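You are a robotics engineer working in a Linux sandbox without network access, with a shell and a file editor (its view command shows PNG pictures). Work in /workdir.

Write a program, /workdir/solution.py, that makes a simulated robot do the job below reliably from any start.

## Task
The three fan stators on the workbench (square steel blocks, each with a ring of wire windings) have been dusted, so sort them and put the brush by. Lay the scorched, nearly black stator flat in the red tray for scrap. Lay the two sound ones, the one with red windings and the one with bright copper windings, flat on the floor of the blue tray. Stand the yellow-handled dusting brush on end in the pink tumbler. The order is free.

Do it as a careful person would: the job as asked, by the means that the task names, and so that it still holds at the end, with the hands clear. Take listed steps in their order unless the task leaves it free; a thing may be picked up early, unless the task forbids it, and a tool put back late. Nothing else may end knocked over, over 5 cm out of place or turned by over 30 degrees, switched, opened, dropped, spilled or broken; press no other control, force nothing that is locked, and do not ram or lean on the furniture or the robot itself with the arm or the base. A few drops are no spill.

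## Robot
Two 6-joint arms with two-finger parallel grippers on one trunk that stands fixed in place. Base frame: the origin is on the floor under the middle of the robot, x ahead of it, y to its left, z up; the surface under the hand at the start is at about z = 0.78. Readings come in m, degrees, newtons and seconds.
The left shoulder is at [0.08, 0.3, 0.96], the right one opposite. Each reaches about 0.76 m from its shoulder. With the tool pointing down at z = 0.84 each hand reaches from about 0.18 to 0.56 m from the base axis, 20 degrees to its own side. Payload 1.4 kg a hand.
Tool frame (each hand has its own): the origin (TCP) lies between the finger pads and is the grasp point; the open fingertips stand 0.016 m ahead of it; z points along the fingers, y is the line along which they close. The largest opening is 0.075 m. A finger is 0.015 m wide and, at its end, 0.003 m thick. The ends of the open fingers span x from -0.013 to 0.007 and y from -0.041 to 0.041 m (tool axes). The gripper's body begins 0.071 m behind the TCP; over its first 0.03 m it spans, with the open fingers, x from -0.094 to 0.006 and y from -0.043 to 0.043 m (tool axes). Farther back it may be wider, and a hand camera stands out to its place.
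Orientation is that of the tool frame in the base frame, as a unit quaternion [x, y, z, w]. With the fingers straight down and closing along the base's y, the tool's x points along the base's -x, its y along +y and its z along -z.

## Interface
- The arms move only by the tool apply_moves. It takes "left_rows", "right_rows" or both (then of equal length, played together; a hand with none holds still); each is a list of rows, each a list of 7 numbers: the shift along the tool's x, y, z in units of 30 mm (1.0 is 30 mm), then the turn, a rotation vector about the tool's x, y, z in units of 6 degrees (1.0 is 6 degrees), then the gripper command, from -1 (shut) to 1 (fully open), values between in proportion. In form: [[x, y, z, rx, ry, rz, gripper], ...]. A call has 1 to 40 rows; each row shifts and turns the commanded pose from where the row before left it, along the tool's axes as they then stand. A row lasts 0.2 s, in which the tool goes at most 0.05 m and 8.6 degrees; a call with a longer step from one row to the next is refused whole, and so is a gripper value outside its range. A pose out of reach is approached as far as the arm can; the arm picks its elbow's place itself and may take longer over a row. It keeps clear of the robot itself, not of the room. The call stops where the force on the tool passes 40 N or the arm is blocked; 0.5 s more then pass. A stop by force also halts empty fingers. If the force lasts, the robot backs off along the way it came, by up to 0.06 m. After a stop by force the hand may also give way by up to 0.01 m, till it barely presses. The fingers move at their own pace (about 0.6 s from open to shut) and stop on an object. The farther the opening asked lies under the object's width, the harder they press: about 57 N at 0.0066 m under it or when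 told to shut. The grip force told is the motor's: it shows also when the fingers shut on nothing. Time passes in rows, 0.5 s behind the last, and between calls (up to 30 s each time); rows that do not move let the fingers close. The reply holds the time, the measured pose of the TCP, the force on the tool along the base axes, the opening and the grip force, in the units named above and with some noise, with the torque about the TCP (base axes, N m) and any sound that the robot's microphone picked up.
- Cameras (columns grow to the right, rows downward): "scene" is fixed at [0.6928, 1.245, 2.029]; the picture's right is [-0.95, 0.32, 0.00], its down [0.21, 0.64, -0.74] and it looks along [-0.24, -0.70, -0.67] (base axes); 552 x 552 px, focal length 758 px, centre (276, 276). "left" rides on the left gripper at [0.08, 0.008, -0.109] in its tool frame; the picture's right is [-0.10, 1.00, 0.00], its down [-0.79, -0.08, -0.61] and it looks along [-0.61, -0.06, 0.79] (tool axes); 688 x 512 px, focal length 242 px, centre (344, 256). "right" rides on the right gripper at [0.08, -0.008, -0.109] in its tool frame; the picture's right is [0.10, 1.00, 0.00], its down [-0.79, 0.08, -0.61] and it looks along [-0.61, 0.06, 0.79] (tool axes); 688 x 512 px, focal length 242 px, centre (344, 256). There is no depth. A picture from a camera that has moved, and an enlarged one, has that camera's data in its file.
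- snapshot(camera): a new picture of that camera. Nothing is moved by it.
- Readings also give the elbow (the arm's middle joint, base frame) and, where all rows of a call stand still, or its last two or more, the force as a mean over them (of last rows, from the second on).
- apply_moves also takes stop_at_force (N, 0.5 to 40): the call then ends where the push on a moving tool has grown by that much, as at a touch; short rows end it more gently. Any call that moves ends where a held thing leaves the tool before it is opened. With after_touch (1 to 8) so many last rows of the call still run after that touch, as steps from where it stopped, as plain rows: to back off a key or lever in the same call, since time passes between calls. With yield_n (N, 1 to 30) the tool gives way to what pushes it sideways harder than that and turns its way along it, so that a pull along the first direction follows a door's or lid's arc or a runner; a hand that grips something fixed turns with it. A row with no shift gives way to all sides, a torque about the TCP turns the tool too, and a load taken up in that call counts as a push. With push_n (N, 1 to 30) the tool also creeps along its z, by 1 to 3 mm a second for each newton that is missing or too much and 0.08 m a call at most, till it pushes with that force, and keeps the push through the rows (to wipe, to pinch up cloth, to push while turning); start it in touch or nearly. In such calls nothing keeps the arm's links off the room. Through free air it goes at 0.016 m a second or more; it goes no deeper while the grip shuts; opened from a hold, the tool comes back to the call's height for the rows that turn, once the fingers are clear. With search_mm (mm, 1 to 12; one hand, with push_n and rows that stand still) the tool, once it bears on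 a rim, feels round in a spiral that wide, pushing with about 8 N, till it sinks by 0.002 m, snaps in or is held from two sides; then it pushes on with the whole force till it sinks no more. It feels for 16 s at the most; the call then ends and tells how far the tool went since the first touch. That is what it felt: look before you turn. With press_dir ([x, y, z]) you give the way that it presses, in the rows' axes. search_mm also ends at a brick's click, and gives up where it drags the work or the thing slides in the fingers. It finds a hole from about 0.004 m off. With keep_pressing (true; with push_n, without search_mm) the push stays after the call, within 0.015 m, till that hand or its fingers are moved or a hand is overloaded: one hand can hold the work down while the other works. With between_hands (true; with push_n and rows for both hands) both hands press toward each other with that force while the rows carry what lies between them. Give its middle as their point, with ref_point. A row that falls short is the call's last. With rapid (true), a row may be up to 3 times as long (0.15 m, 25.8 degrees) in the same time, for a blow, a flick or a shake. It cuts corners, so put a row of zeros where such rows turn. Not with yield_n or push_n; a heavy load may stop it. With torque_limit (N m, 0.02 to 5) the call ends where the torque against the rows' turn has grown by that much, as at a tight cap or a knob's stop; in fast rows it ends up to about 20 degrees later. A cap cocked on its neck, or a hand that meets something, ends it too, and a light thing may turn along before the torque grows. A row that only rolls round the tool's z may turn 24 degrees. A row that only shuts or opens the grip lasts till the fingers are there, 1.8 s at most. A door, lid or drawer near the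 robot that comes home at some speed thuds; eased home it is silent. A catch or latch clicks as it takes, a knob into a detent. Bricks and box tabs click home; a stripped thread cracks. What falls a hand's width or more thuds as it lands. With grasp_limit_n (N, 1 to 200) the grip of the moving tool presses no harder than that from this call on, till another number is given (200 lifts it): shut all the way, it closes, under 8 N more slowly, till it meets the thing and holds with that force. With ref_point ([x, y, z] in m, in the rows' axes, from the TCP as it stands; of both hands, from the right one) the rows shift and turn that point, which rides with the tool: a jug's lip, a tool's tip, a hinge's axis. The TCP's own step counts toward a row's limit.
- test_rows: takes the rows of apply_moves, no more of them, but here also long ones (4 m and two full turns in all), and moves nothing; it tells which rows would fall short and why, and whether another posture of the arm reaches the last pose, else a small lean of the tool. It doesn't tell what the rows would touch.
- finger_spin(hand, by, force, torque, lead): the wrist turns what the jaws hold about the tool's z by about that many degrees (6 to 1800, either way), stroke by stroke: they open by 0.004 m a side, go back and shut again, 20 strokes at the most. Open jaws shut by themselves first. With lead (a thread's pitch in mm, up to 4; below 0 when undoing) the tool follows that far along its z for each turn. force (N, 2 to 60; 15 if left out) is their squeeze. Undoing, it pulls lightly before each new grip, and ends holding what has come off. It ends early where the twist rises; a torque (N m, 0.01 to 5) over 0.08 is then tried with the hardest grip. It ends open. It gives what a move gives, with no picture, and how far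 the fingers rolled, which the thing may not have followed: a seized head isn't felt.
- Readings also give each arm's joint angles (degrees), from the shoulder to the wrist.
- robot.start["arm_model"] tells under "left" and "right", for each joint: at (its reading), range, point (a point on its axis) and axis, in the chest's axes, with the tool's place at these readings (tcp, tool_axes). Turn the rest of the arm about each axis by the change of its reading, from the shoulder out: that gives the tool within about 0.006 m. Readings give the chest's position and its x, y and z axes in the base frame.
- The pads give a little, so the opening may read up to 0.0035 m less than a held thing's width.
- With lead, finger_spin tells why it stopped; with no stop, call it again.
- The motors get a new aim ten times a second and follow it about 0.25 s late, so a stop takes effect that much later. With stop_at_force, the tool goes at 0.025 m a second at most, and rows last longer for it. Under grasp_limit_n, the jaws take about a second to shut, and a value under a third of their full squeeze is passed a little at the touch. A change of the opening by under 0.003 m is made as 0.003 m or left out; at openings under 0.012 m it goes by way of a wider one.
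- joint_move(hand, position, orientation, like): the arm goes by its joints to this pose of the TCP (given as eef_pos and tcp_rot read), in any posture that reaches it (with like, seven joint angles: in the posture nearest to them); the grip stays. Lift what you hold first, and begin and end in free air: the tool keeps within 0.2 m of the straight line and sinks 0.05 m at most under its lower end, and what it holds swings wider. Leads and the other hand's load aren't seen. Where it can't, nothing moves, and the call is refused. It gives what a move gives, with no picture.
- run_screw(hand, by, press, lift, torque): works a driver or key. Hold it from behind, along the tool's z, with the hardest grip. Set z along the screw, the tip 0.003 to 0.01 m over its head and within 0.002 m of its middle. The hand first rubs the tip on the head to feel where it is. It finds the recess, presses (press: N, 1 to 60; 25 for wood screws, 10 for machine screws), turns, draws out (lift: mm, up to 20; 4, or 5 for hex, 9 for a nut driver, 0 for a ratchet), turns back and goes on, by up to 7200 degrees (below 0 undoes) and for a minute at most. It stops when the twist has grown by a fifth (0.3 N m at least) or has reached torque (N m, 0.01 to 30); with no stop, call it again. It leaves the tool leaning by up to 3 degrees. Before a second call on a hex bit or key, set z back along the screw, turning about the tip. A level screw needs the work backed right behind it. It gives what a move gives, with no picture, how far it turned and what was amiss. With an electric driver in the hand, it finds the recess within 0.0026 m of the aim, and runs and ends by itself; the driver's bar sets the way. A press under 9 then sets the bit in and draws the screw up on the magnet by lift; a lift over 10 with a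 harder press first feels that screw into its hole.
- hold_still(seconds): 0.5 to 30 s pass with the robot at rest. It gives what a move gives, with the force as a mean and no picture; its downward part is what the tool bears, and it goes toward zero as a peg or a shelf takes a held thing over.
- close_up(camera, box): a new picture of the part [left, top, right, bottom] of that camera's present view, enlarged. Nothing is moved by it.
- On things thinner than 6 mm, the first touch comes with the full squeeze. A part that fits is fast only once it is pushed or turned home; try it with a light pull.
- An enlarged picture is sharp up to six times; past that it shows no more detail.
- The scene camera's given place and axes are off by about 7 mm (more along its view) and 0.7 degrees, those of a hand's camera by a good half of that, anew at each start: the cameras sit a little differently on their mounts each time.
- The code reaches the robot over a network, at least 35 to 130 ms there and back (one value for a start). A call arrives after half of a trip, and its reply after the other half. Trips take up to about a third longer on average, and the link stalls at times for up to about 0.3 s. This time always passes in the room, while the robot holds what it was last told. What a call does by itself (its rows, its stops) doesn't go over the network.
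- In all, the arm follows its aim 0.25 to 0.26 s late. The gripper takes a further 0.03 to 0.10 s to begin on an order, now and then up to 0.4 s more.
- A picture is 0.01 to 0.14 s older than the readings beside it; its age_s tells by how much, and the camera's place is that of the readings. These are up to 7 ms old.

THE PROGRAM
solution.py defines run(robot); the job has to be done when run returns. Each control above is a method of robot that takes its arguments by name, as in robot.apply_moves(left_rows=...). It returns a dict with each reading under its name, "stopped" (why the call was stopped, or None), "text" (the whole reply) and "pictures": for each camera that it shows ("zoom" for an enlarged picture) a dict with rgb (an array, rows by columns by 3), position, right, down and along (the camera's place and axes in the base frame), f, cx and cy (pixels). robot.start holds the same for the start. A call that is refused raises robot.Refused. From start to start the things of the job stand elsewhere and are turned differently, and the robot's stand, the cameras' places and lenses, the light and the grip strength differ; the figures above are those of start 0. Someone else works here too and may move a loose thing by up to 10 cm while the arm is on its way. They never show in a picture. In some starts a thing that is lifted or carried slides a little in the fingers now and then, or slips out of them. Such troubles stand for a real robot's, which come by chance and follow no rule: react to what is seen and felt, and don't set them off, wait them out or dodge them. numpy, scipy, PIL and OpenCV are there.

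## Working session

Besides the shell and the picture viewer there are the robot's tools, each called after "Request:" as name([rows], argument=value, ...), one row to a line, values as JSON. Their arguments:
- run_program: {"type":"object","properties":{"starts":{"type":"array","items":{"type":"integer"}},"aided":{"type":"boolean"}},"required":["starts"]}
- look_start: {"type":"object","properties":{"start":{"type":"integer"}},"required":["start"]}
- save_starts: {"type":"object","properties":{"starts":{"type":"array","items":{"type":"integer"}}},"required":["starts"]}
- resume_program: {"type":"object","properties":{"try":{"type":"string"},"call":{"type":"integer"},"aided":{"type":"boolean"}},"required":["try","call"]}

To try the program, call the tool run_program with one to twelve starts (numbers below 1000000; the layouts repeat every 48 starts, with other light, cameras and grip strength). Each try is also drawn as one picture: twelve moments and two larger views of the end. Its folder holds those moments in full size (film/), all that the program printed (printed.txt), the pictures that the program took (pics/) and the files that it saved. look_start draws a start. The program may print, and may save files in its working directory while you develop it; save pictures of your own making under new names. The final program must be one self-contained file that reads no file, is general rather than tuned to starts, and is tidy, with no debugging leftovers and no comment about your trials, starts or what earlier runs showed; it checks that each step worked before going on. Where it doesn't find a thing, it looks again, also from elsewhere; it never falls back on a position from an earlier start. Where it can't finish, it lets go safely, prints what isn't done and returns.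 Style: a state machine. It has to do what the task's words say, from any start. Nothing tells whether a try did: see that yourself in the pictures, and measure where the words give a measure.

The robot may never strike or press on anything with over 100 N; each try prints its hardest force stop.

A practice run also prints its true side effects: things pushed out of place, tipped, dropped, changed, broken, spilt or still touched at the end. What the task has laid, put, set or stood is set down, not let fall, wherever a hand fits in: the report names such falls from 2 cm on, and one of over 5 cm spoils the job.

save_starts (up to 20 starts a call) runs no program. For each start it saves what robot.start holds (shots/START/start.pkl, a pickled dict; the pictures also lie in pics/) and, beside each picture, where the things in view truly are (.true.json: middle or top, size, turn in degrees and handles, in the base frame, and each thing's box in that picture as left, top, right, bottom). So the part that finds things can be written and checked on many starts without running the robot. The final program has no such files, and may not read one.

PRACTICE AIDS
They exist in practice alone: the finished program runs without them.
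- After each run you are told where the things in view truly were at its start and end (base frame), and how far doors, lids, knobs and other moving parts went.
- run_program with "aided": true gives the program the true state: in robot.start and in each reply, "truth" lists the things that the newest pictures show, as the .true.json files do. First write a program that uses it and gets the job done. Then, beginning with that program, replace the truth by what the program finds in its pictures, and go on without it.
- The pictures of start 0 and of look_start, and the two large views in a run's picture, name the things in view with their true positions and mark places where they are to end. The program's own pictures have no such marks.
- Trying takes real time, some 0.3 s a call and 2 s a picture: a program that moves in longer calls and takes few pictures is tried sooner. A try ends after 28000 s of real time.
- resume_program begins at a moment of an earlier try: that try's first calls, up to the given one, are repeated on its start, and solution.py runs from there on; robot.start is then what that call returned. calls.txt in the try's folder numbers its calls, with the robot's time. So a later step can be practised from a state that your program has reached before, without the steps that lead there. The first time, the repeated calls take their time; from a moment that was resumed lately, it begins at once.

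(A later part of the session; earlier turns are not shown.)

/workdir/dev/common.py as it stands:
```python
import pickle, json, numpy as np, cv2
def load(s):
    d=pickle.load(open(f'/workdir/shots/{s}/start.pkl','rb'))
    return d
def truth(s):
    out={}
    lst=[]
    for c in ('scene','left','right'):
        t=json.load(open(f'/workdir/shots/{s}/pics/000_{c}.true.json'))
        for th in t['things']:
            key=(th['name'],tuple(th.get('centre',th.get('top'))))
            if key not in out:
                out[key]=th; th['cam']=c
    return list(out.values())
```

View /workdir/view/m0.png

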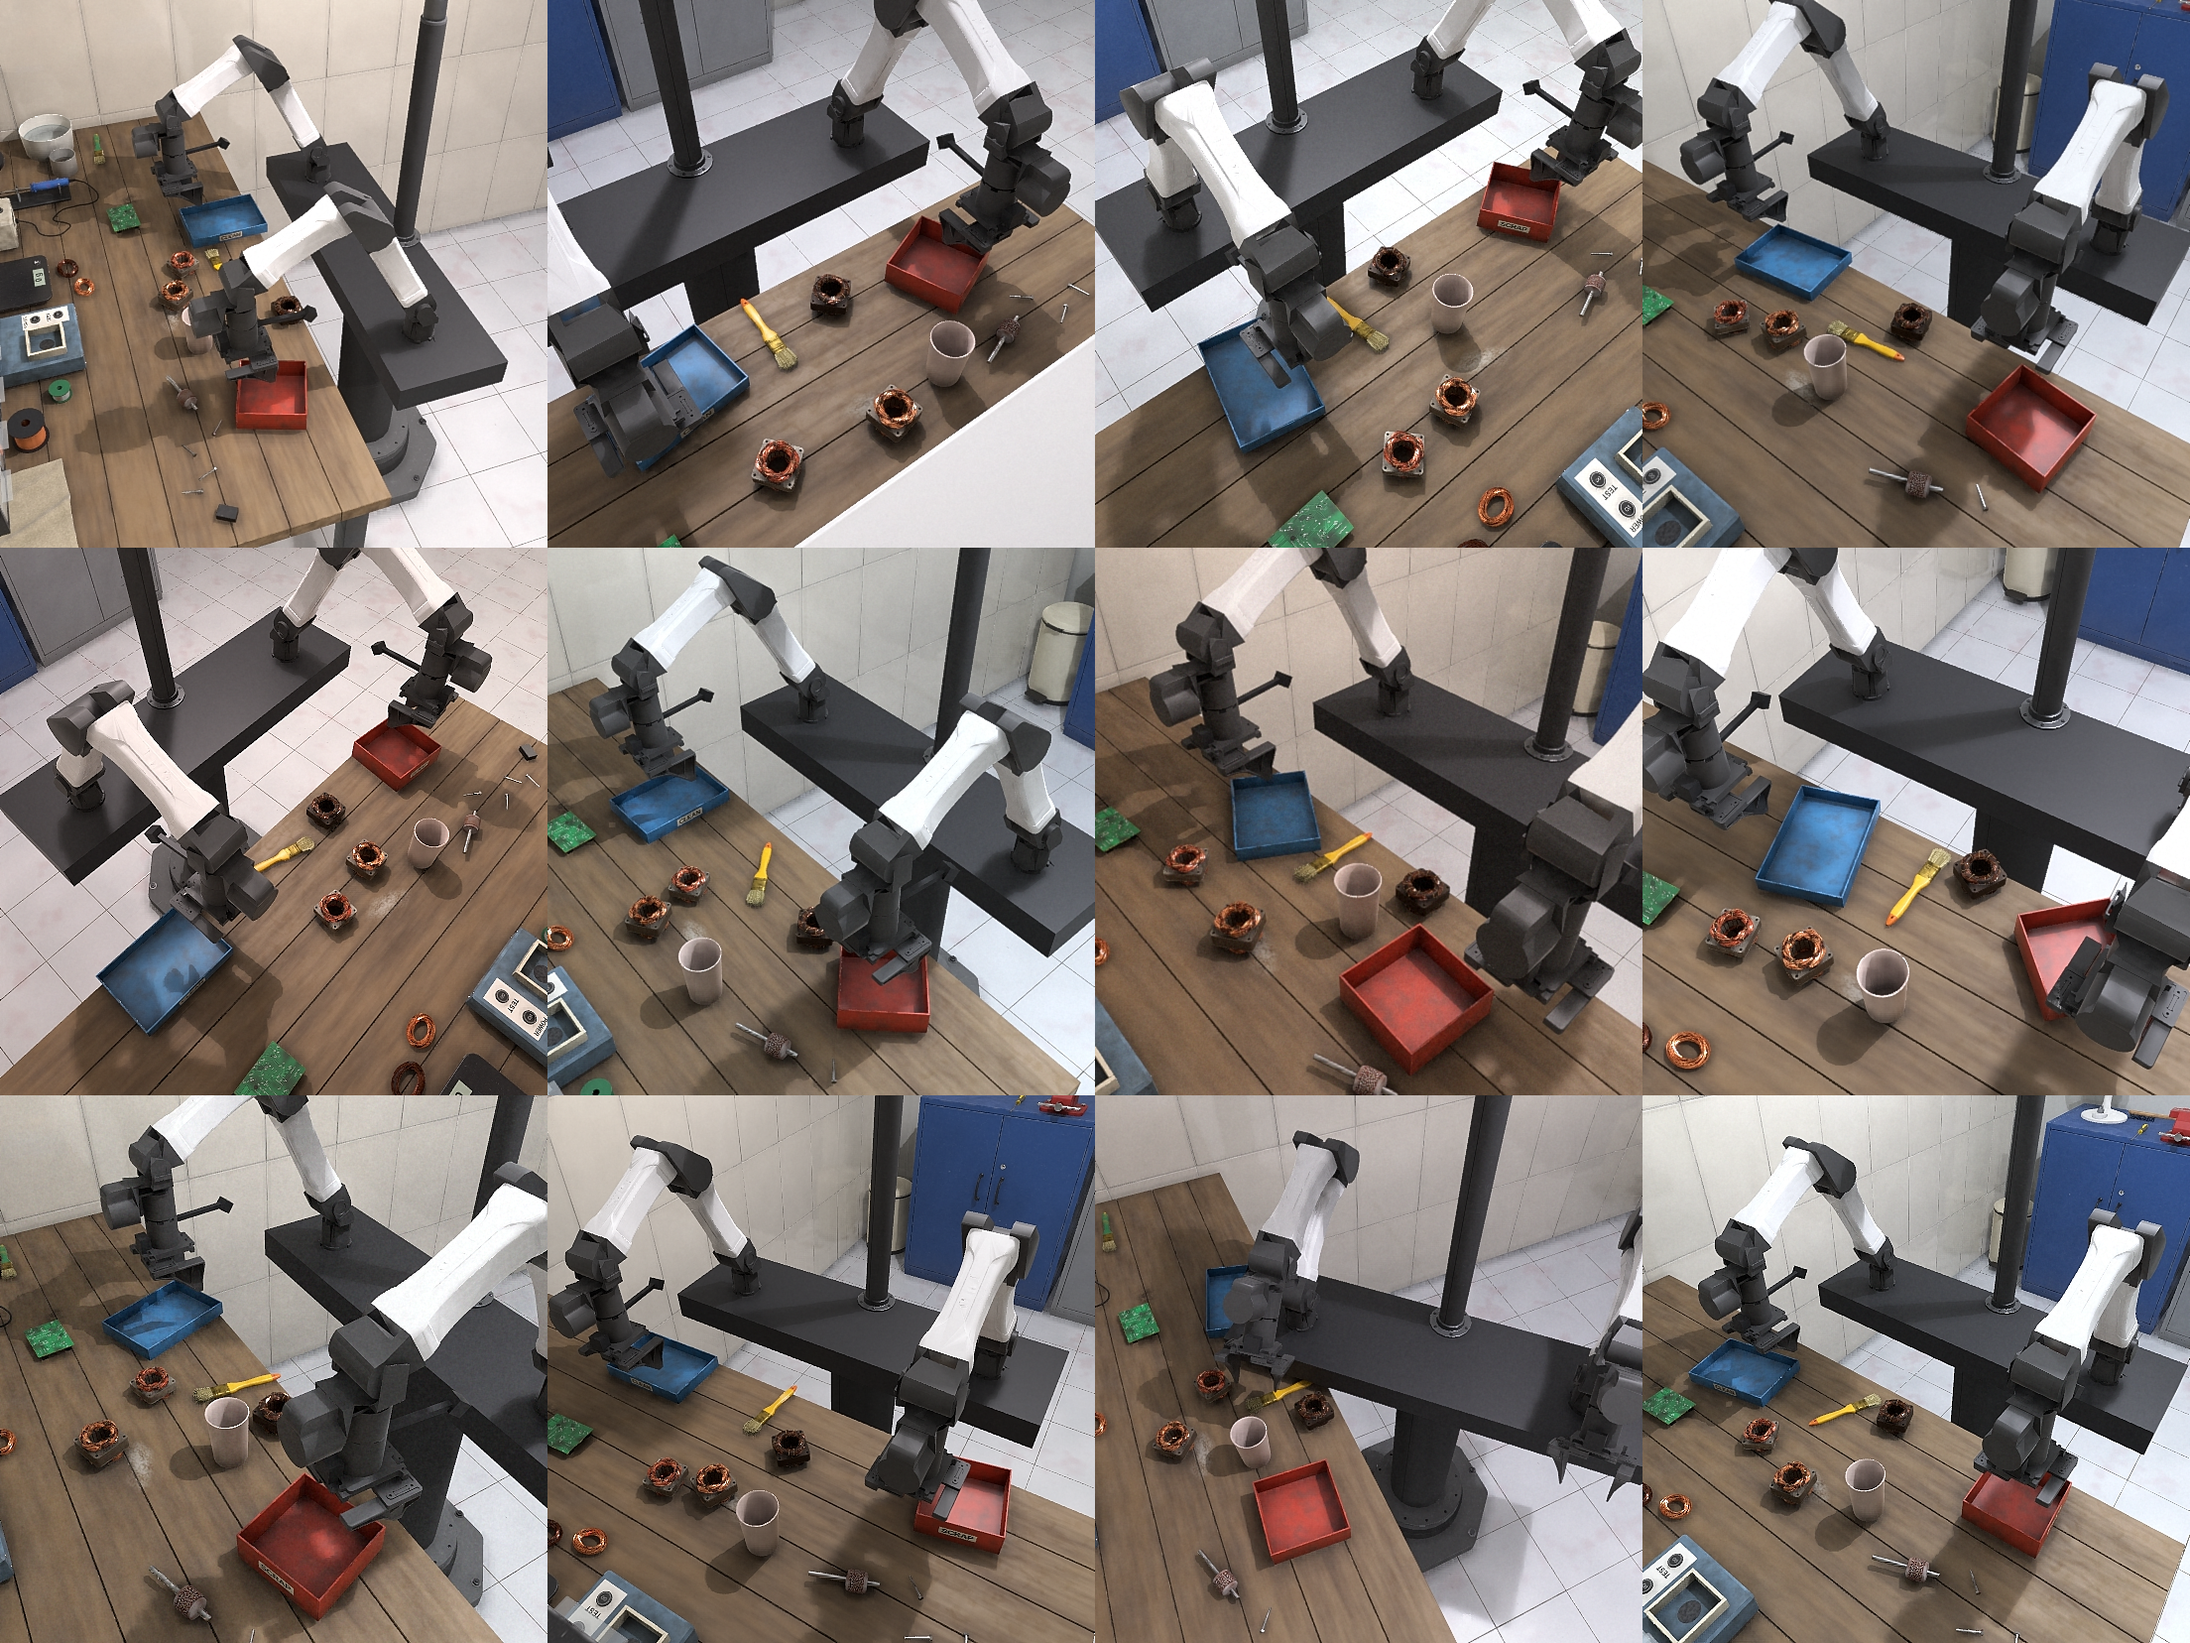

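```bash
cd /workdir/dev; cat > tab2.py <<'E'
from common import *
names=['scorched fan stator','red fan stator','copper fan stator','yellow dusting brush','pink tumbler','red tray','blue tray']
sizes={}
for s in range(48):
    d=load(s);T=truth(s)
    row=f'{s:2d} L{d["left_eef_pos"][0]:.2f},{d["left_eef_pos"][1]:.2f},{d["left_eef_pos"][2]:.2f} R{d["right_eef_pos"][0]:.2f},{d["right_eef_pos"][1]:.2f} '
    for n in names:
        t=[t for t in T if t['name']==n and 'centre' in t]
        if not t: row+=' '*11+'NONE |'; continue
        t=t[0]; row+=f'{t["centre"][0]:.2f},{t["centre"][1]:+.2f},{t["yaw"]:+4.0f}{"" if t["cam"]=="scene" else "*"}|'
    for t in T:
        if 'centre' in t: sizes.setdefault(t['name'],set()).add((tuple(t['size']),t['foot_top_z'][0]))
    print(row, np.round(d['pictures']['scene']['position'],2))
for k,v in sizes.items(): print(k,v)
E
python3 tab2.py
```

```text
 0 L0.40,0.30,0.89 R0.40,-0.30 0.28,+0.10, +95|0.47,-0.14,+117|0.52,-0.03,-141|0.39,-0.10, -86|0.50,+0.12, -73|0.39,+0.32, -19|0.33,-0.28,-178| [0.69 1.25 2.03]
 1 L0.40,0.30,0.89 R0.40,-0.30 0.34,+0.07,-135|0.54,-0.17, -50|0.57,+0.02,+103|0.33,-0.06,  +0|0.55,+0.13,+103|0.39,+0.27, -66|0.35,-0.24,+100| [ 0.84 -0.31  1.63]
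 2 L0.40,0.30,0.89 R0.40,-0.30 0.35,-0.05, -64|0.63,-0.25,+136|0.61,-0.14,+113|0.39,-0.17, +10|0.49,-0.04,-114|0.39,+0.26, +34|0.39,-0.35,+170| [ 0.81 -0.48  1.66]
 3 L0.40,0.30,0.89 R0.40,-0.30 0.42,+0.08,+105|0.60,-0.20,+144|0.57,-0.10, -13|0.49,+0.03, -84|0.60,+0.05, +11|0.48,+0.35, -98|0.42,-0.23, -84| [0.96 0.48 1.54]
 4 L0.40,0.30,0.88 R0.40,-0.30 0.41,+0.04,  -1|0.57,-0.13, -97|0.55,-0.00, +92|0.41,-0.11, +73|0.62,+0.09, +71|0.43,+0.27, +84|0.41,-0.41, +90| [ 0.76 -0.5   1.74]Traceback (most recent call last):
  File "/workdir/dev/tab2.py", line 12, in <module>
    if 'centre' in t: sizes.setdefault(t['name'],set()).add((tuple(t['size']),t['foot_top_z'][0]))
                                                                   ~^^^^^^^^
KeyError: 'size'
```

```bash
cd /workdir/dev; sed -i "s/(tuple(t\['size'\]),t\['foot_top_z'\]\[0\])/(tuple(t.get('size',[])),t.get('foot_top_z',[0])[0])/" tab2.py; python3 tab2.py
```

```text
 0 L0.40,0.30,0.89 R0.40,-0.30 0.28,+0.10, +95|0.47,-0.14,+117|0.52,-0.03,-141|0.39,-0.10, -86|0.50,+0.12, -73|0.39,+0.32, -19|0.33,-0.28,-178| [0.69 1.25 2.03]
 1 L0.40,0.30,0.89 R0.40,-0.30 0.34,+0.07,-135|0.54,-0.17, -50|0.57,+0.02,+103|0.33,-0.06,  +0|0.55,+0.13,+103|0.39,+0.27, -66|0.35,-0.24,+100| [ 0.84 -0.31  1.63]
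 2 L0.40,0.30,0.89 R0.40,-0.30 0.35,-0.05, -64|0.63,-0.25,+136|0.61,-0.14,+113|0.39,-0.17, +10|0.49,-0.04,-114|0.39,+0.26, +34|0.39,-0.35,+170| [ 0.81 -0.48  1.66]
 3 L0.40,0.30,0.89 R0.40,-0.30 0.42,+0.08,+105|0.60,-0.20,+144|0.57,-0.10, -13|0.49,+0.03, -84|0.60,+0.05, +11|0.48,+0.35, -98|0.42,-0.23, -84| [0.96 0.48 1.54]
 4 L0.40,0.30,0.88 R0.40,-0.30 0.41,+0.04,  -1|0.57,-0.13, -97|0.55,-0.00, +92|0.41,-0.11, +73|0.62,+0.09, +71|0.43,+0.27, +84|0.41,-0.41, +90| [ 0.76 -0.5   1.74]
 5 L0.40,0.30,0.88 R0.40,-0.30 0.42,+0.14,-135|0.53,-0.09, -56|0.63,-0.07, +34|0.40,-0.04, +43|0.63,+0.11, -18|0.42,+0.30,-134|0.42,-0.33,-178| [0.97 0.78 1.8 ]
 6 L0.40,0.30,0.89 R0.40,-0.30 0.35,+0.06, +91|0.58,-0.24, -44|0.59,-0.07, +35|0.38,-0.11,  +0|0.45,+0.03,+125|0.49,+0.18,  -4|0.40,-0.26, +59| [0.85 0.48 1.49]
 7 L0.40,0.30,0.89 R0.40,-0.30 0.28,+0.05, +61|0.56,-0.20, +15|0.53,-0.09,-111|0.34,-0.03,+178|0.53,+0.04, +18|0.34,+0.23, -46|0.36,-0.20, +17| [0.83 0.27 1.64]
 8 L0.40,0.30,0.88 R0.40,-0.30 0.40,+0.04,-156|0.55,-0.13,+106|0.68,-0.04,+110|0.42,-0.07,  -9|0.50,+0.07,-107|0.49,+0.28,+108|0.46,-0.32, +20| [0.75 0.66 1.5 ]
 9 L0.40,0.30,0.88 R0.40,-0.30 0.39,+0.04, +46|0.56,-0.12,-171|0.53,-0.03,-111|0.31,-0.06,  -5|0.57,+0.10, +48|0.34,+0.36,+102|0.33,-0.34, +92| [0.92 0.44 1.59]
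10 L0.25,0.31,0.88 R0.24,-0.31 0.23,-0.20, +53|0.24,-0.42, -28|0.39,-0.42, +93|0.20,-0.28, -41|0.35,-0.27,-166|0.43,-0.14,-140|0.00,-0.50, +30| [0.74 0.1  1.76]
11 L0.40,0.30,0.89 R0.40,-0.30 0.37,-0.01, +19|0.57,-0.19, +36|0.61,-0.05, +14|0.41,-0.12,+156|0.56,+0.08, -99|0.41,+0.29,-177|0.46,-0.38,+102| [0.94 0.45 1.56]
12 L0.40,0.30,0.89 R0.40,-0.30 0.43,+0.07,-110|0.59,-0.19, +95|0.60,-0.07,+145|0.43,-0.08,+129|0.61,+0.09,-115|0.47,+0.33, -37|0.41,-0.31, -77| [0.88 0.51 1.61]
13 L0.40,0.30,0.89 R0.40,-0.30 0.45,+0.09, +53|0.54,-0.12, +88|0.54,-0.02,  -8|0.32,-0.05, +86|0.59,+0.10,-133|0.35,+0.26,+160|0.39,-0.37, -15| [ 0.76 -0.5   1.69]
14 L0.39,0.30,0.89 R0.40,-0.30 0.37,+0.12, -14|0.60,-0.12,-105|0.44,-0.03,-107|0.40,+0.05,  -6|0.62,+0.13, -63|0.39,+0.30,+131|0.38,-0.22, -95| [0.85 0.5  1.57]
15 L0.40,0.30,0.89 R0.40,-0.30 0.53,+0.04,-101|0.68,-0.24, +53|0.57,-0.04, -80|0.43,-0.11,  +0|0.67,-0.03, -45|0.43,+0.30, +62|0.45,-0.27, -87| [0.88 0.64 1.45]
16 L0.40,0.30,0.89 R0.40,-0.30 0.31,+0.15,-172|0.56,-0.04, +26|0.39,-0.01, +43|0.29,+0.00,-109|0.43,+0.17,+136|0.41,+0.35, +11|0.40,-0.26,+177| [0.75 0.37 1.73]
17 L0.40,0.30,0.89 R0.40,-0.30 0.42,+0.05, -51|0.62,-0.15,+170|0.50,-0.10,+164|0.36,-0.14, +38|0.65,+0.10, +56|0.39,+0.28, -45|0.43,-0.34,-169| [0.78 0.62 1.52]
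18 L0.40,0.30,0.89 R0.40,-0.30 0.38,+0.04, +78|0.56,-0.17,  -9|0.57,-0.08,-100|0.42,-0.12, +29|0.50,+0.05, -89|0.41,+0.24,-104|0.38,-0.34,+166| [ 0.66 -0.64  1.6 ]
19 L0.40,0.30,0.89 R0.39,-0.30 0.31,-0.04, +76|0.56,-0.23, +95|0.47,-0.13, -87|0.40,-0.11, -85|0.48,+0.13,+171|0.40,+0.29, -24|0.30,-0.41, +92| [ 0.85 -0.52  1.63]
20 L0.40,0.30,0.89 R0.40,-0.30 0.39,+0.04, -13|0.60,-0.17,-171|0.64,-0.03,-129|0.47,-0.08, +15|0.48,+0.08, -84|0.37,+0.34,-177|0.38,-0.21,+179| [0.42 0.78 1.98]
21 L0.40,0.30,0.89 R0.40,-0.30 0.39,+0.04,+167|0.63,-0.20, +57|0.62,-0.09, +17|0.46,-0.06,  +8|0.60,+0.04,-136|0.49,+0.34,+123|0.41,-0.36, +93| [0.79 0.38 1.76]
22 L0.40,0.30,0.89 R0.40,-0.30 0.32,+0.03,+109|0.53,-0.21,  +9|0.53,-0.02,+179|0.32,-0.11,+139|0.59,+0.08,-142|0.40,+0.22, +12|0.34,-0.29, +88| [0.79 0.27 1.65]
23 L0.40,0.30,0.89 R0.40,-0.30 0.46,+0.14,+148|0.59,-0.13, -69|0.68,-0.04, -85|0.51,+0.01, -41|0.66,+0.08, +65|0.47,+0.34,-122|0.43,-0.21, -88| [ 0.95 -0.13  1.68]
24 L0.40,0.30,0.89 R0.40,-0.30 0.39,+0.02, +35|0.60,-0.12,-107|0.61,-0.03, -90|0.38,-0.06,  +0|0.64,+0.08, +26|0.43,+0.29,+134|0.43,-0.30,+131| [0.9  0.59 1.48]
25 L0.40,0.30,0.89 R0.40,-0.30 0.30,-0.04, -34|0.52,-0.23, +11|0.49,-0.11, +47|0.33,-0.11,  +0|0.47,-0.01, +70|0.34,+0.19, +15|0.38,-0.38, +87| [0.58 0.77 1.87]
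26 L0.39,0.30,0.89 R0.40,-0.30 0.35,-0.01,-133|0.61,-0.17, +93|0.50,-0.03, +13|0.38,-0.13, +19|0.58,+0.06,+178|0.40,+0.15, -80|0.46,-0.36, +92| [0.81 0.51 1.53]
27 L0.40,0.30,0.89 R0.39,-0.30 0.44,+0.06,+122|0.56,-0.17,+102|0.64,-0.07,+156|0.52,-0.01, -89|0.61,+0.08,-131|0.43,+0.25, -18|0.44,-0.34, +38| [ 0.57 -0.73  1.6 ]
28 L0.40,0.30,0.89 R0.40,-0.30 0.37,+0.04,+103|0.45,-0.20, -25|0.61,-0.08,-114|0.42,-0.09,+145|0.47,+0.03,-167|0.41,+0.21,  +3|0.44,-0.36,  +4| [ 0.89 -0.51  1.59]
29 L0.40,0.30,0.89 R0.40,-0.30 0.43,+0.07,+162|0.61,-0.21, -14|0.64,-0.09,+165|0.39,-0.04, -17|0.55,+0.14,-120|0.41,+0.34,-156|0.40,-0.35, -87| [0.95 0.54 1.53]
30 L0.40,0.30,0.89 R0.40,-0.30 0.35,+0.01,-172|0.51,-0.17, -20|0.48,-0.05, -43|0.33,-0.14,+149|0.53,+0.11, +37|0.40,+0.20,-179|0.38,-0.32, +84| [0.61 0.92 2.26]
31 L0.40,0.30,0.88 R0.40,-0.30 0.40,+0.03, +21|0.59,-0.18,-152|0.62,-0.08,  -7|0.43,-0.10,-131|0.50,+0.05,+118|0.43,+0.34, +82|0.43,-0.35,+164| [0.98 0.43 1.59]
32 L0.40,0.30,0.89 R0.40,-0.30 0.47,+0.11,+164|0.56,-0.21, +75|0.51,-0.01, -24|0.42,-0.13,+165|0.65,-0.01,-157|0.46,+0.25, -89|0.45,-0.39,+162| [ 0.92 -0.45  1.67]
33 L0.40,0.30,0.89 R0.40,-0.30 0.34,+0.04, +26|0.50,-0.20, -21|0.56,-0.06,+115|0.33,-0.09,  -1|0.43,+0.03,+105|0.40,+0.35, -71|0.32,-0.34, -77| [0.65 0.55 1.68]
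34 L0.40,0.30,0.89 R0.40,-0.30 0.36,+0.09,-130|0.58,-0.17,+106|0.48,-0.14,-103|0.33,-0.06,-176|0.58,+0.05, +75|0.38,+0.29, -58|0.36,-0.39,+110| [0.71 0.42 1.72]
35 L0.40,0.30,0.89 R0.40,-0.30 0.42,+0.07,+166|0.62,-0.17, +66|0.63,-0.05, +30|0.45,-0.06, +65|0.61,+0.13, -59|0.50,+0.35,-137|0.43,-0.26, -82| [0.84 0.64 1.54]
36 L0.40,0.30,0.89 R0.39,-0.30 0.33,+0.07,-120|0.61,-0.09,+178|0.59,+0.02, -15|0.49,+0.03, +87|0.56,+0.17,+132|0.40,+0.40,  +4|0.42,-0.20, +58| [0.74 0.47 1.74]
37 L0.40,0.30,0.89 R0.39,-0.30 0.43,+0.16, +13|0.69,-0.07, +52|0.65,+0.08, -10|0.48,+0.09,-177|0.67,+0.18,+171|0.49,+0.33, +38|0.50,-0.17, -27| [ 0.88 -0.42  1.58]
38 L0.40,0.30,0.89 R0.39,-0.30 0.42,+0.04,+115|0.59,-0.21,+102|0.56,-0.09, -20|0.36,-0.09,+175|0.65,+0.04,+130|0.39,+0.24, +43|0.39,-0.27,-131| [0.88 0.17 1.71]
39 L0.40,0.30,0.89 R0.40,-0.30 0.39,+0.07,+141|0.65,-0.14, +24|0.61,-0.03, -71|0.53,-0.03, -90|0.54,+0.20, -95|0.43,+0.35, -26|0.46,-0.29, +45| [0.68 0.61 1.68]
40 L0.40,0.30,0.89 R0.39,-0.30 0.34,+0.11, -10|0.56,-0.15,+113|0.49,+0.03, +89|0.42,-0.07,-175|0.59,+0.12,-121|0.40,+0.25, -97|0.38,-0.33,-106| [ 0.76 -0.46  1.69]
41 L0.40,0.30,0.89 R0.40,-0.30 0.40,+0.09, +58|0.67,-0.19,+113|0.63,+0.03, +61|0.51,-0.06,  +8|0.62,+0.14,+112|0.45,+0.36, +32|0.43,-0.37, +16| [0.96 0.43 1.66]
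42 L0.39,0.30,0.89 R0.40,-0.30 0.40,+0.00, +37|0.60,-0.20,-118|0.62,-0.09, -84|0.44,-0.14, +34|0.66,+0.07,-142|0.45,+0.28,+127|0.43,-0.37, -82| [0.72 0.68 1.48]
43 L0.40,0.30,0.88 R0.40,-0.30 0.38,+0.02,-170|0.62,-0.24, -85|0.63,-0.03, +10|0.49,-0.09,-154|0.48,+0.04, -73|0.42,+0.30, +69|0.40,-0.29,-133| [0.81 0.85 1.81]
44 L0.40,0.30,0.89 R0.40,-0.30 0.43,+0.16, +15|0.63,-0.16,-152|0.63,+0.02,+114|0.40,-0.06, +63|0.53,+0.06,-154|0.40,+0.34, -18|0.46,-0.34,-121| [ 0.96 -0.26  1.74]
45 L0.40,0.30,0.89 R0.40,-0.30 0.33,+0.07, -93|0.60,-0.21, -36|0.57,-0.02,-180|0.38,-0.05,-158|0.54,+0.08, +67|0.48,+0.23, +12|0.46,-0.35, -93| [0.92 0.15 1.68]
46 L0.40,0.30,0.89 R0.40,-0.30 0.39,+0.13,+178|0.56,-0.12,-149|0.64,+0.07,+179|0.46,-0.00, -69|0.51,+0.14, -54|0.45,+0.33,+141|0.48,-0.31, -81| [0.98 0.12 1.72]
47 L0.40,0.30,0.88 R0.40,-0.30 0.34,+0.04,  +1|0.60,-0.13,+116|0.53,-0.05, -98|0.36,-0.06,  +7|0.59,+0.10, +23|0.44,+0.26, +48|0.46,-0.31, +15| [ 0.71 -0.59  1.64]
scorched fan stator {((0.062, 0.062, 0.044), 0.78)}
red fan stator {((0.06, 0.06, 0.038), 0.78)}
copper fan stator {((0.062, 0.062, 0.047), 0.78)}
yellow dusting brush {((0.161, 0.031, 0.01), 0.78)}
pink tumbler {((0.066, 0.064, 0.098), 0.78)}
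red tray {((0.14, 0.14, 0.05), 0.78)}
blue tray {((0.2, 0.14, 0.028), 0.78)}
stator bolt {((0.039, 0.008, 0.007), 0.778)}
fan rotor {((0.11, 0.031, 0.031), 0.78)}
fan regulator board {((0.1, 0.07, 0.016), 0.78)}
fan capacitor {((0.037, 0.024, 0.014), 0.78)}
hank of copper wire {((0.06, 0.046, 0.012), 0.78)}
hank of burnt wire {((0.068, 0.051, 0.012), 0.78)}
lead of the bench iron {((), 0)}
test key {((), 0)}
tester power key {((), 0)}
```

View /workdir/view/m1.png

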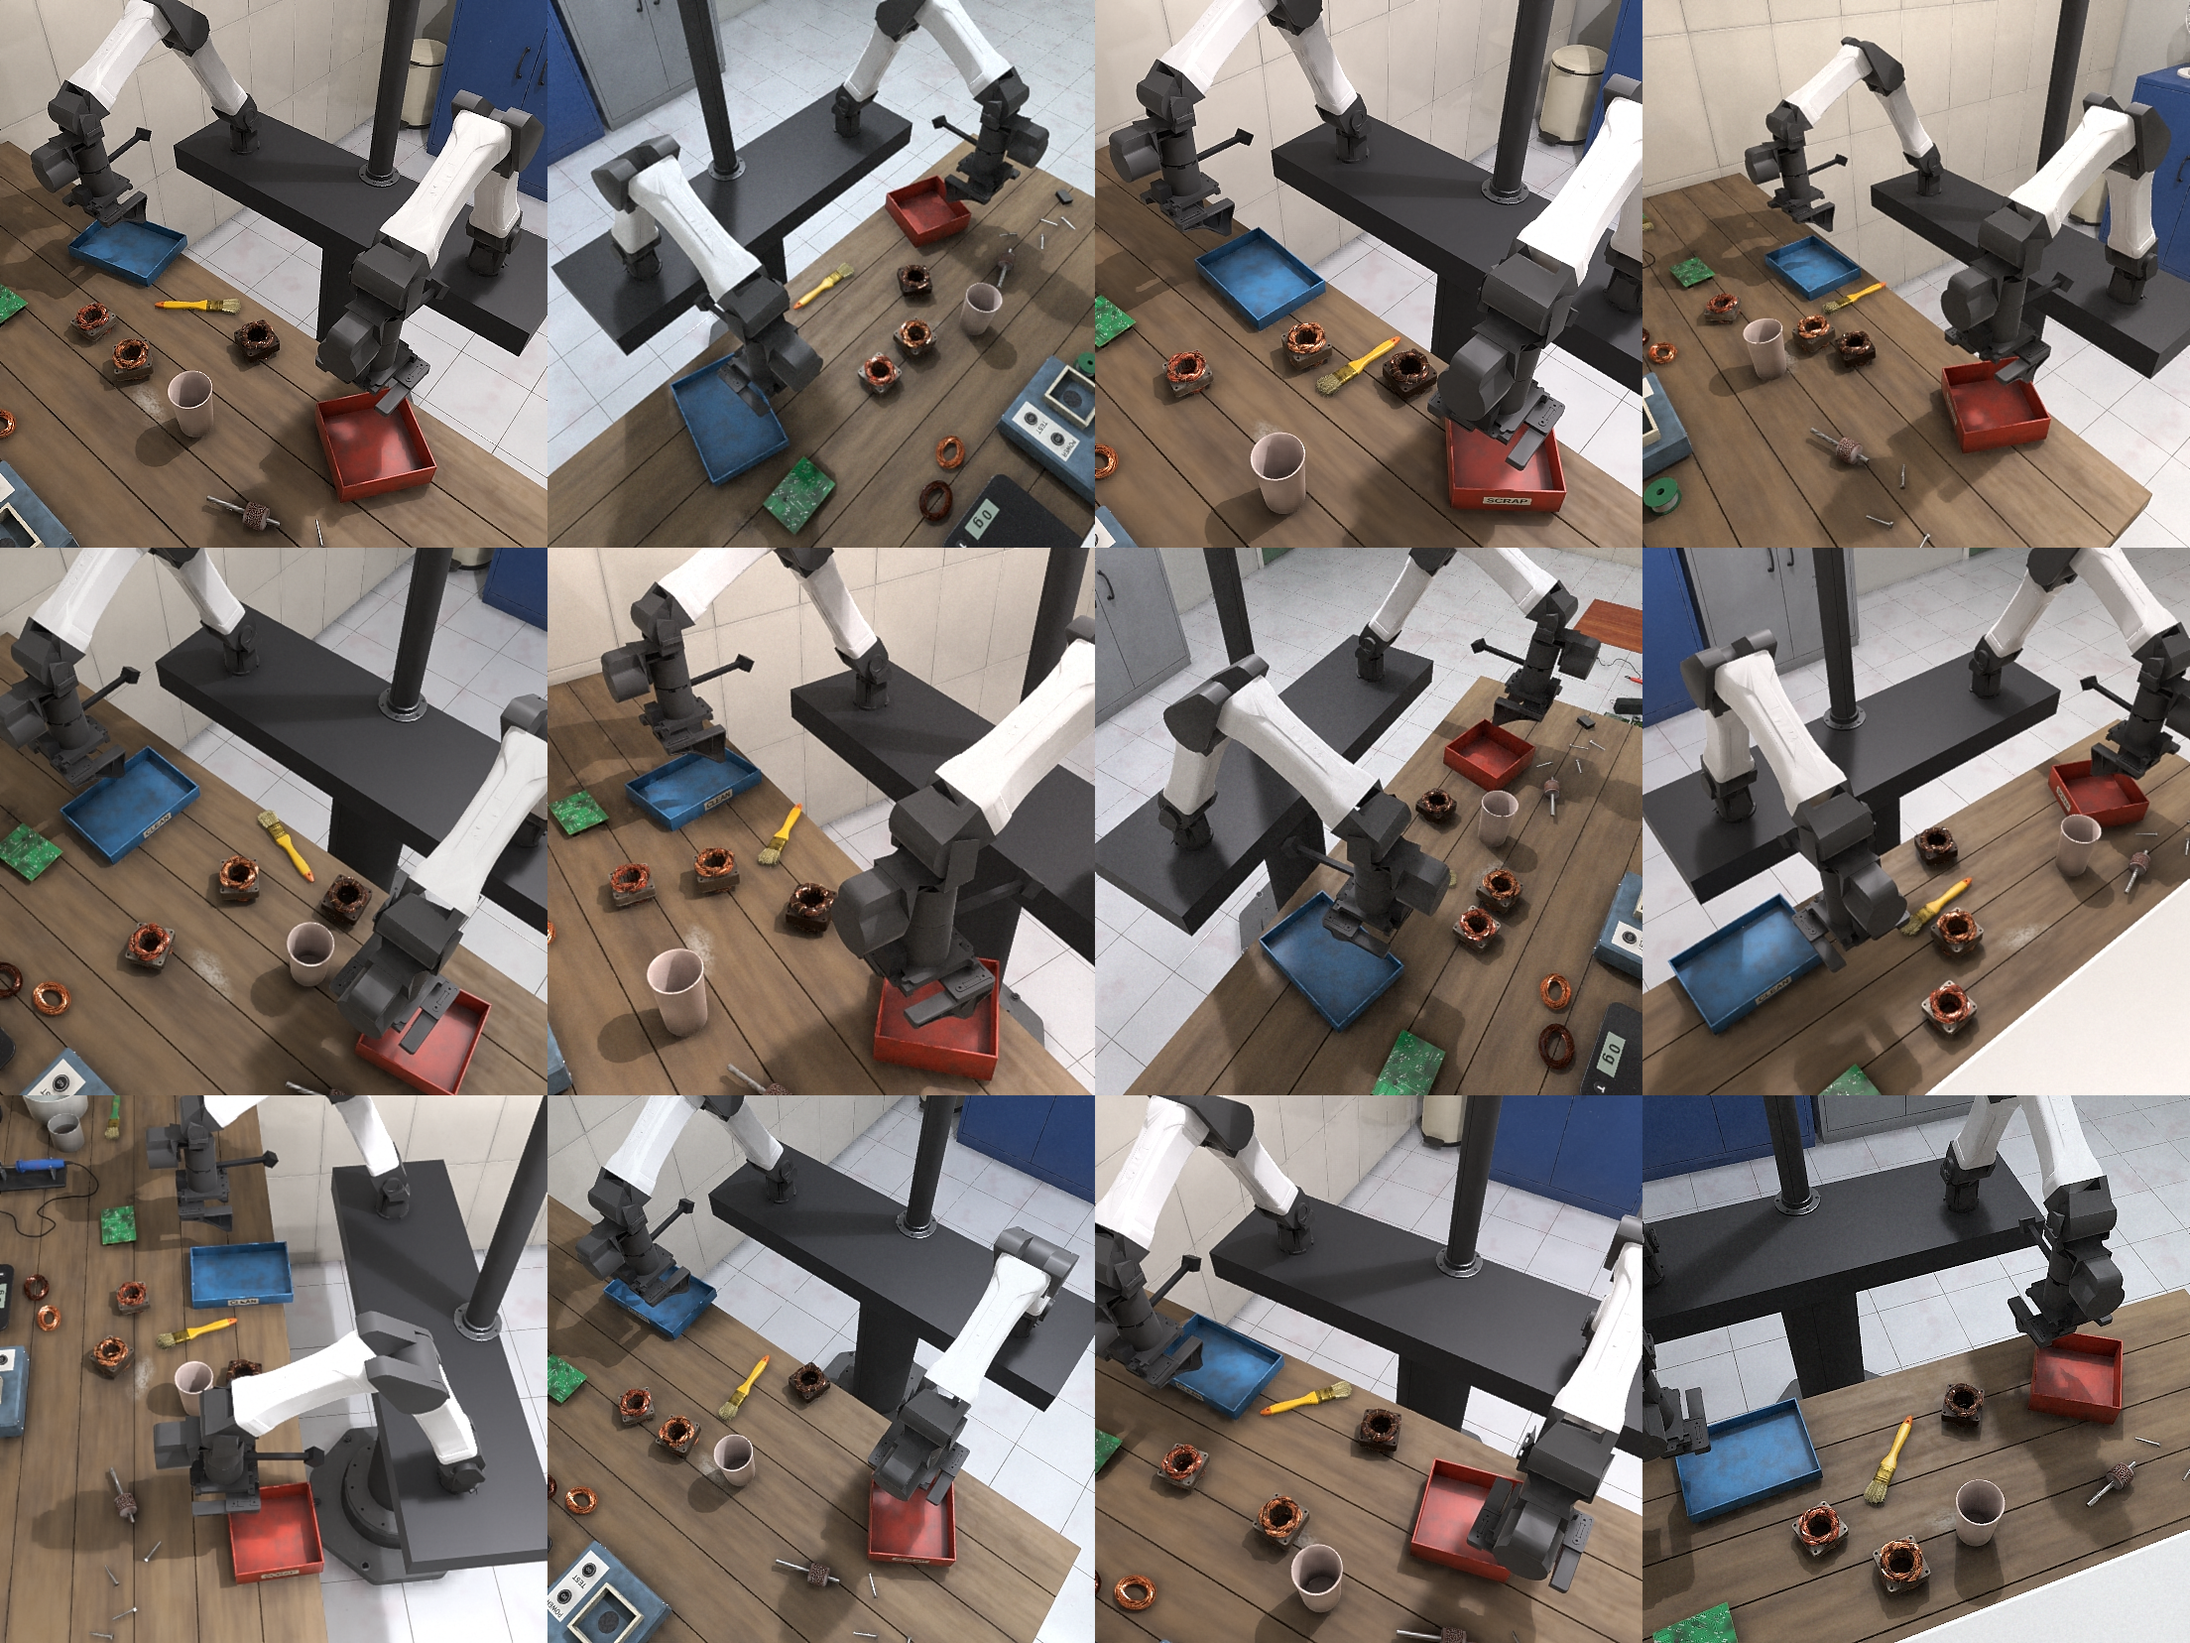

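```bash
cd /workdir/dev; cat > kin.py <<'E'
import numpy as np
from scipy.spatial.transform import Rotation as Rot
class Arm:
    def __init__(s, model, chest_p, chest_R):
        keep=[i for i,a in enumerate(model['axis']) if np.linalg.norm(a)>0.5]
        s.keep=keep
        s.q0=np.radians(np.array(model['at'])[keep])
        r=np.radians(np.array(model['range'])[keep]); s.lo,s.hi=r[:,0],r[:,1]
        s.pt=np.array(model['point'])[keep]@chest_R.T+chest_p
        ax=np.array(model['axis'])[keep]@chest_R.T; s.ax=ax/np.linalg.norm(ax,axis=1)[:,None]
        s.p0=chest_R@np.array(model['tcp'])+chest_p
        u,_,vt=np.linalg.svd(chest_R@np.array(model['tool_axes']).T); s.R0=u@vt
    def fk(s,q):
        R=np.eye(3);t=np.zeros(3);P=[];A=[]
        for i in range(6):
            P.append(R@s.pt[i]+t);A.append(R@s.ax[i])
            Ri=Rot.from_rotvec(s.ax[i]*(q[i]-s.q0[i])).as_matrix()
            t=t+R@(s.pt[i]-Ri@s.pt[i]);R=R@Ri
        return R@s.p0+t,R@s.R0,np.array(P),np.array(A)
    def ik(s,p,R,q=None,it=60):
        q=s.q0.copy() if q is None else q.copy()
        for _ in range(it):
            pp,RR,P,A=s.fk(q)
            e=np.r_[p-pp,0.2*Rot.from_matrix(R@RR.T).as_rotvec()]
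            if np.linalg.norm(e)<2e-4: return q
            J=np.vstack([np.cross(A,pp-P).T,0.2*A.T])
            dq=J.T@np.linalg.solve(J@J.T+1e-4*np.eye(6),e)
            dq*=min(1,0.4/np.abs(dq).max())
            q=np.clip(q+dq,s.lo,s.hi)
        return None
def toolR(yaw,pitch=0,roll=0):
    return Rot.from_euler('ZYX',[yaw,-pitch,roll],degrees=True).as_matrix()@np.diag([-1,1,-1.])
E
cat > t1.py <<'E'
from common import *; from kin import *
for s in (0,10):
  d=load(s)
  for h in ('left','right'):
    a=Arm(d['arm_model'][h],np.array(d['chest position']),np.array(d['chest axes']).T)
    print(s,h,np.degrees(a.q0).round(1),d['chest axes'],d[h+'_tcp_rot'])
    p,R,P,A=a.fk(np.radians([0,0,90,0,90,0]))
    print(p.round(4));print(R.round(3));print(P.round(4));print(A.round(3))
d=load(0);a=Arm(d['arm_model']['right'],np.array(d['chest position']),np.eye(3))
for z in (0.80,0.86,0.92,1.0):
  for pitch in (-60,-45,-30,-15,0,15,30,45,60,90):
    ok=[r for r in np.arange(0.1,0.9,0.01) if a.ik(np.array([0.06+r,-0.3,z]),toolR(0,pitch)) is not None]
    print(z,pitch,(round(min(ok),2),round(max(ok),2)) if ok else None)
E
python3 t1.py
```

```text
0 left [-0.3 26.7 93.2 59.9 89.5 -0.4] [[1.0, 0.0, 0.0], [0.0, 1.0, 0.0], [0.0, 0.0, 1.0]] [0.001, 1.0, -0.004, 0.003]
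[0.5653 0.2999 1.2397]
[[-0. -0.  1.]
 [-0.  1.  0.]
 [-1. -0. -0.]]
[[0.06   0.2999 0.9189]
 [0.08   0.2999 0.9598]
 [0.08   0.2999 1.2238]
 [0.325  0.2999 1.2838]
 [0.3991 0.2999 1.3233]
 [0.4343 0.2999 1.2837]]
[[ 0.  0. -1.]
 [-0.  1.  0.]
 [-0.  1.  0.]
 [-0.  1.  0.]
 [ 0.  0.  1.]
 [-1. -0.  0.]]
0 right [ 0.3 26.7 93.4 59.8 90.4 -0.2] [[1.0, 0.0, 0.0], [0.0, 1.0, 0.0], [0.0, 0.0, 1.0]] [-0.004, 1.0, -0.003, 0.001]
[ 0.5653 -0.3002  1.2398]
[[-0.  0.  1.]
 [ 0.  1. -0.]
 [-1.  0. -0.]]
[[ 0.06   -0.3001  0.9189]
 [ 0.08   -0.3001  0.9598]
 [ 0.08   -0.3001  1.2238]
 [ 0.325  -0.3001  1.2838]
 [ 0.3991 -0.3002  1.3233]
 [ 0.4343 -0.3001  1.2838]]
[[ 0.  0.  1.]
 [-0.  1.  0.]
 [-0.  1. -0.]
 [-0.  1.  0.]
 [-0. -0. -1.]
 [ 1. -0. -0.]]
10 left [ -0.3 -51.2 163.4  27.1  89.8 -16.4] [[1.0, 0.0, 0.0005], [0.0, 1.0, -0.0046], [-0.0005, 0.0046, 1.0]] [0.132, 0.928, 0.048, 0.344]
[0.5654 0.3003 1.2401]
[[ 0. -0.  1.]
 [ 0.  1.  0.]
 [-1.  0.  0.]]
[[0.0601 0.3003 0.9192]
 [0.0801 0.3003 0.96  ]
 [0.0801 0.3003 1.224 ]
 [0.3251 0.3002 1.284 ]
 [0.3991 0.3003 1.3236]
 [0.4344 0.3003 1.2841]]
[[ 0.  0. -1.]
 [-0.  1. -0.]
 [-0.  1. -0.]
 [-0.  1. -0.]
 [-0. -0.  1.]
 [-1. -0. -0.]]
10 right [  0.5 -51.8 164.   28.8  91.  -16.3] [[1.0, 0.0, 0.0005], [0.0, 1.0, -0.0046], [-0.0005, 0.0046, 1.0]] [-0.135, 0.933, -0.054, 0.33]
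[ 0.5654 -0.2996  1.24  ]
[[ 0. -0.  1.]
 [ 0.  1.  0.]
 [-1.  0.  0.]]
[[ 0.0601 -0.2997  0.9191]
 [ 0.0801 -0.2997  0.96  ]
 [ 0.08   -0.2996  1.224 ]
 [ 0.3251 -0.2996  1.284 ]
 [ 0.3991 -0.2997  1.3236]
 [ 0.4343 -0.2997  1.284 ]]
[[ 0.  0.  1.]
 [-0.  1. -0.]
 [-0.  1. -0.]
 [-0.  1. -0.]
 [ 0.  0. -1.]
 [ 1.  0.  0.]]
0.8 -60 (np.float64(0.1), np.float64(0.19))
0.8 -45 (np.float64(0.1), np.float64(0.26))
0.8 -30 (np.float64(0.1), np.float64(0.34))
0.8 -15 (np.float64(0.1), np.float64(0.42))
0.8 0 (np.float64(0.1), np.float64(0.48))
0.8 15 (np.float64(0.1), np.float64(0.54))
0.8 30 (np.float64(0.15), np.float64(0.61))
0.8 45 (np.float64(0.24), np.float64(0.67))
0.8 60 (np.float64(0.3), np.float64(0.72))
0.8 90 (np.float64(0.57), np.float64(0.76))
0.86 -60 (np.float64(0.1), np.float64(0.15))
0.86 -45 (np.float64(0.1), np.float64(0.22))
0.86 -30 (np.float64(0.1), np.float64(0.3))
0.86 -15 (np.float64(0.1), np.float64(0.39))
0.86 0 (np.float64(0.1), np.float64(0.47))
0.86 15 (np.float64(0.1), np.float64(0.53))
0.86 30 (np.float64(0.1), np.float64(0.6))
0.86 45 (np.float64(0.13), np.float64(0.66))
0.86 60 (np.float64(0.27), np.float64(0.71))
0.86 90 (np.float64(0.52), np.float64(0.77))
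0.92 -60 None
0.92 -45 (np.float64(0.1), np.float64(0.14))
0.92 -30 (np.float64(0.1), np.float64(0.23))
0.92 -15 (np.float64(0.1), np.float64(0.34))
0.92 0 (np.float64(0.1), np.float64(0.44))
0.92 15 (np.float64(0.1), np.float64(0.51))
0.92 30 (np.float64(0.1), np.float64(0.58))
0.92 45 (np.float64(0.1), np.float64(0.64))
0.92 60 (np.float64(0.17), np.float64(0.7))
0.92 90 (np.float64(0.43), np.float64(0.77))
1.0 -60 None
1.0 -45 None
1.0 -30 None
1.0 -15 None
1.0 0 (np.float64(0.1), np.float64(0.35))
1.0 15 (np.float64(0.1), np.float64(0.46))
1.0 30 (np.float64(0.1), np.float64(0.54))
1.0 45 (np.float64(0.1), np.float64(0.61))
1.0 60 (np.float64(0.11), np.float64(0.68))
1.0 90 (np.float64(0.24), np.float64(0.76))
```

```bash
cd /workdir/dev; cat > t2.py <<'E'
from common import *
ims=[]
for s in (10,16,25,19):
    d=load(s)
    ims.append(np.hstack([d['pictures']['right']['rgb'],d['pictures']['left']['rgb']]))
cv2.imwrite('../view/a.png',np.vstack(ims[:3])[...,::-1])
E
python3 t2.py
```

```text
(no output)
```

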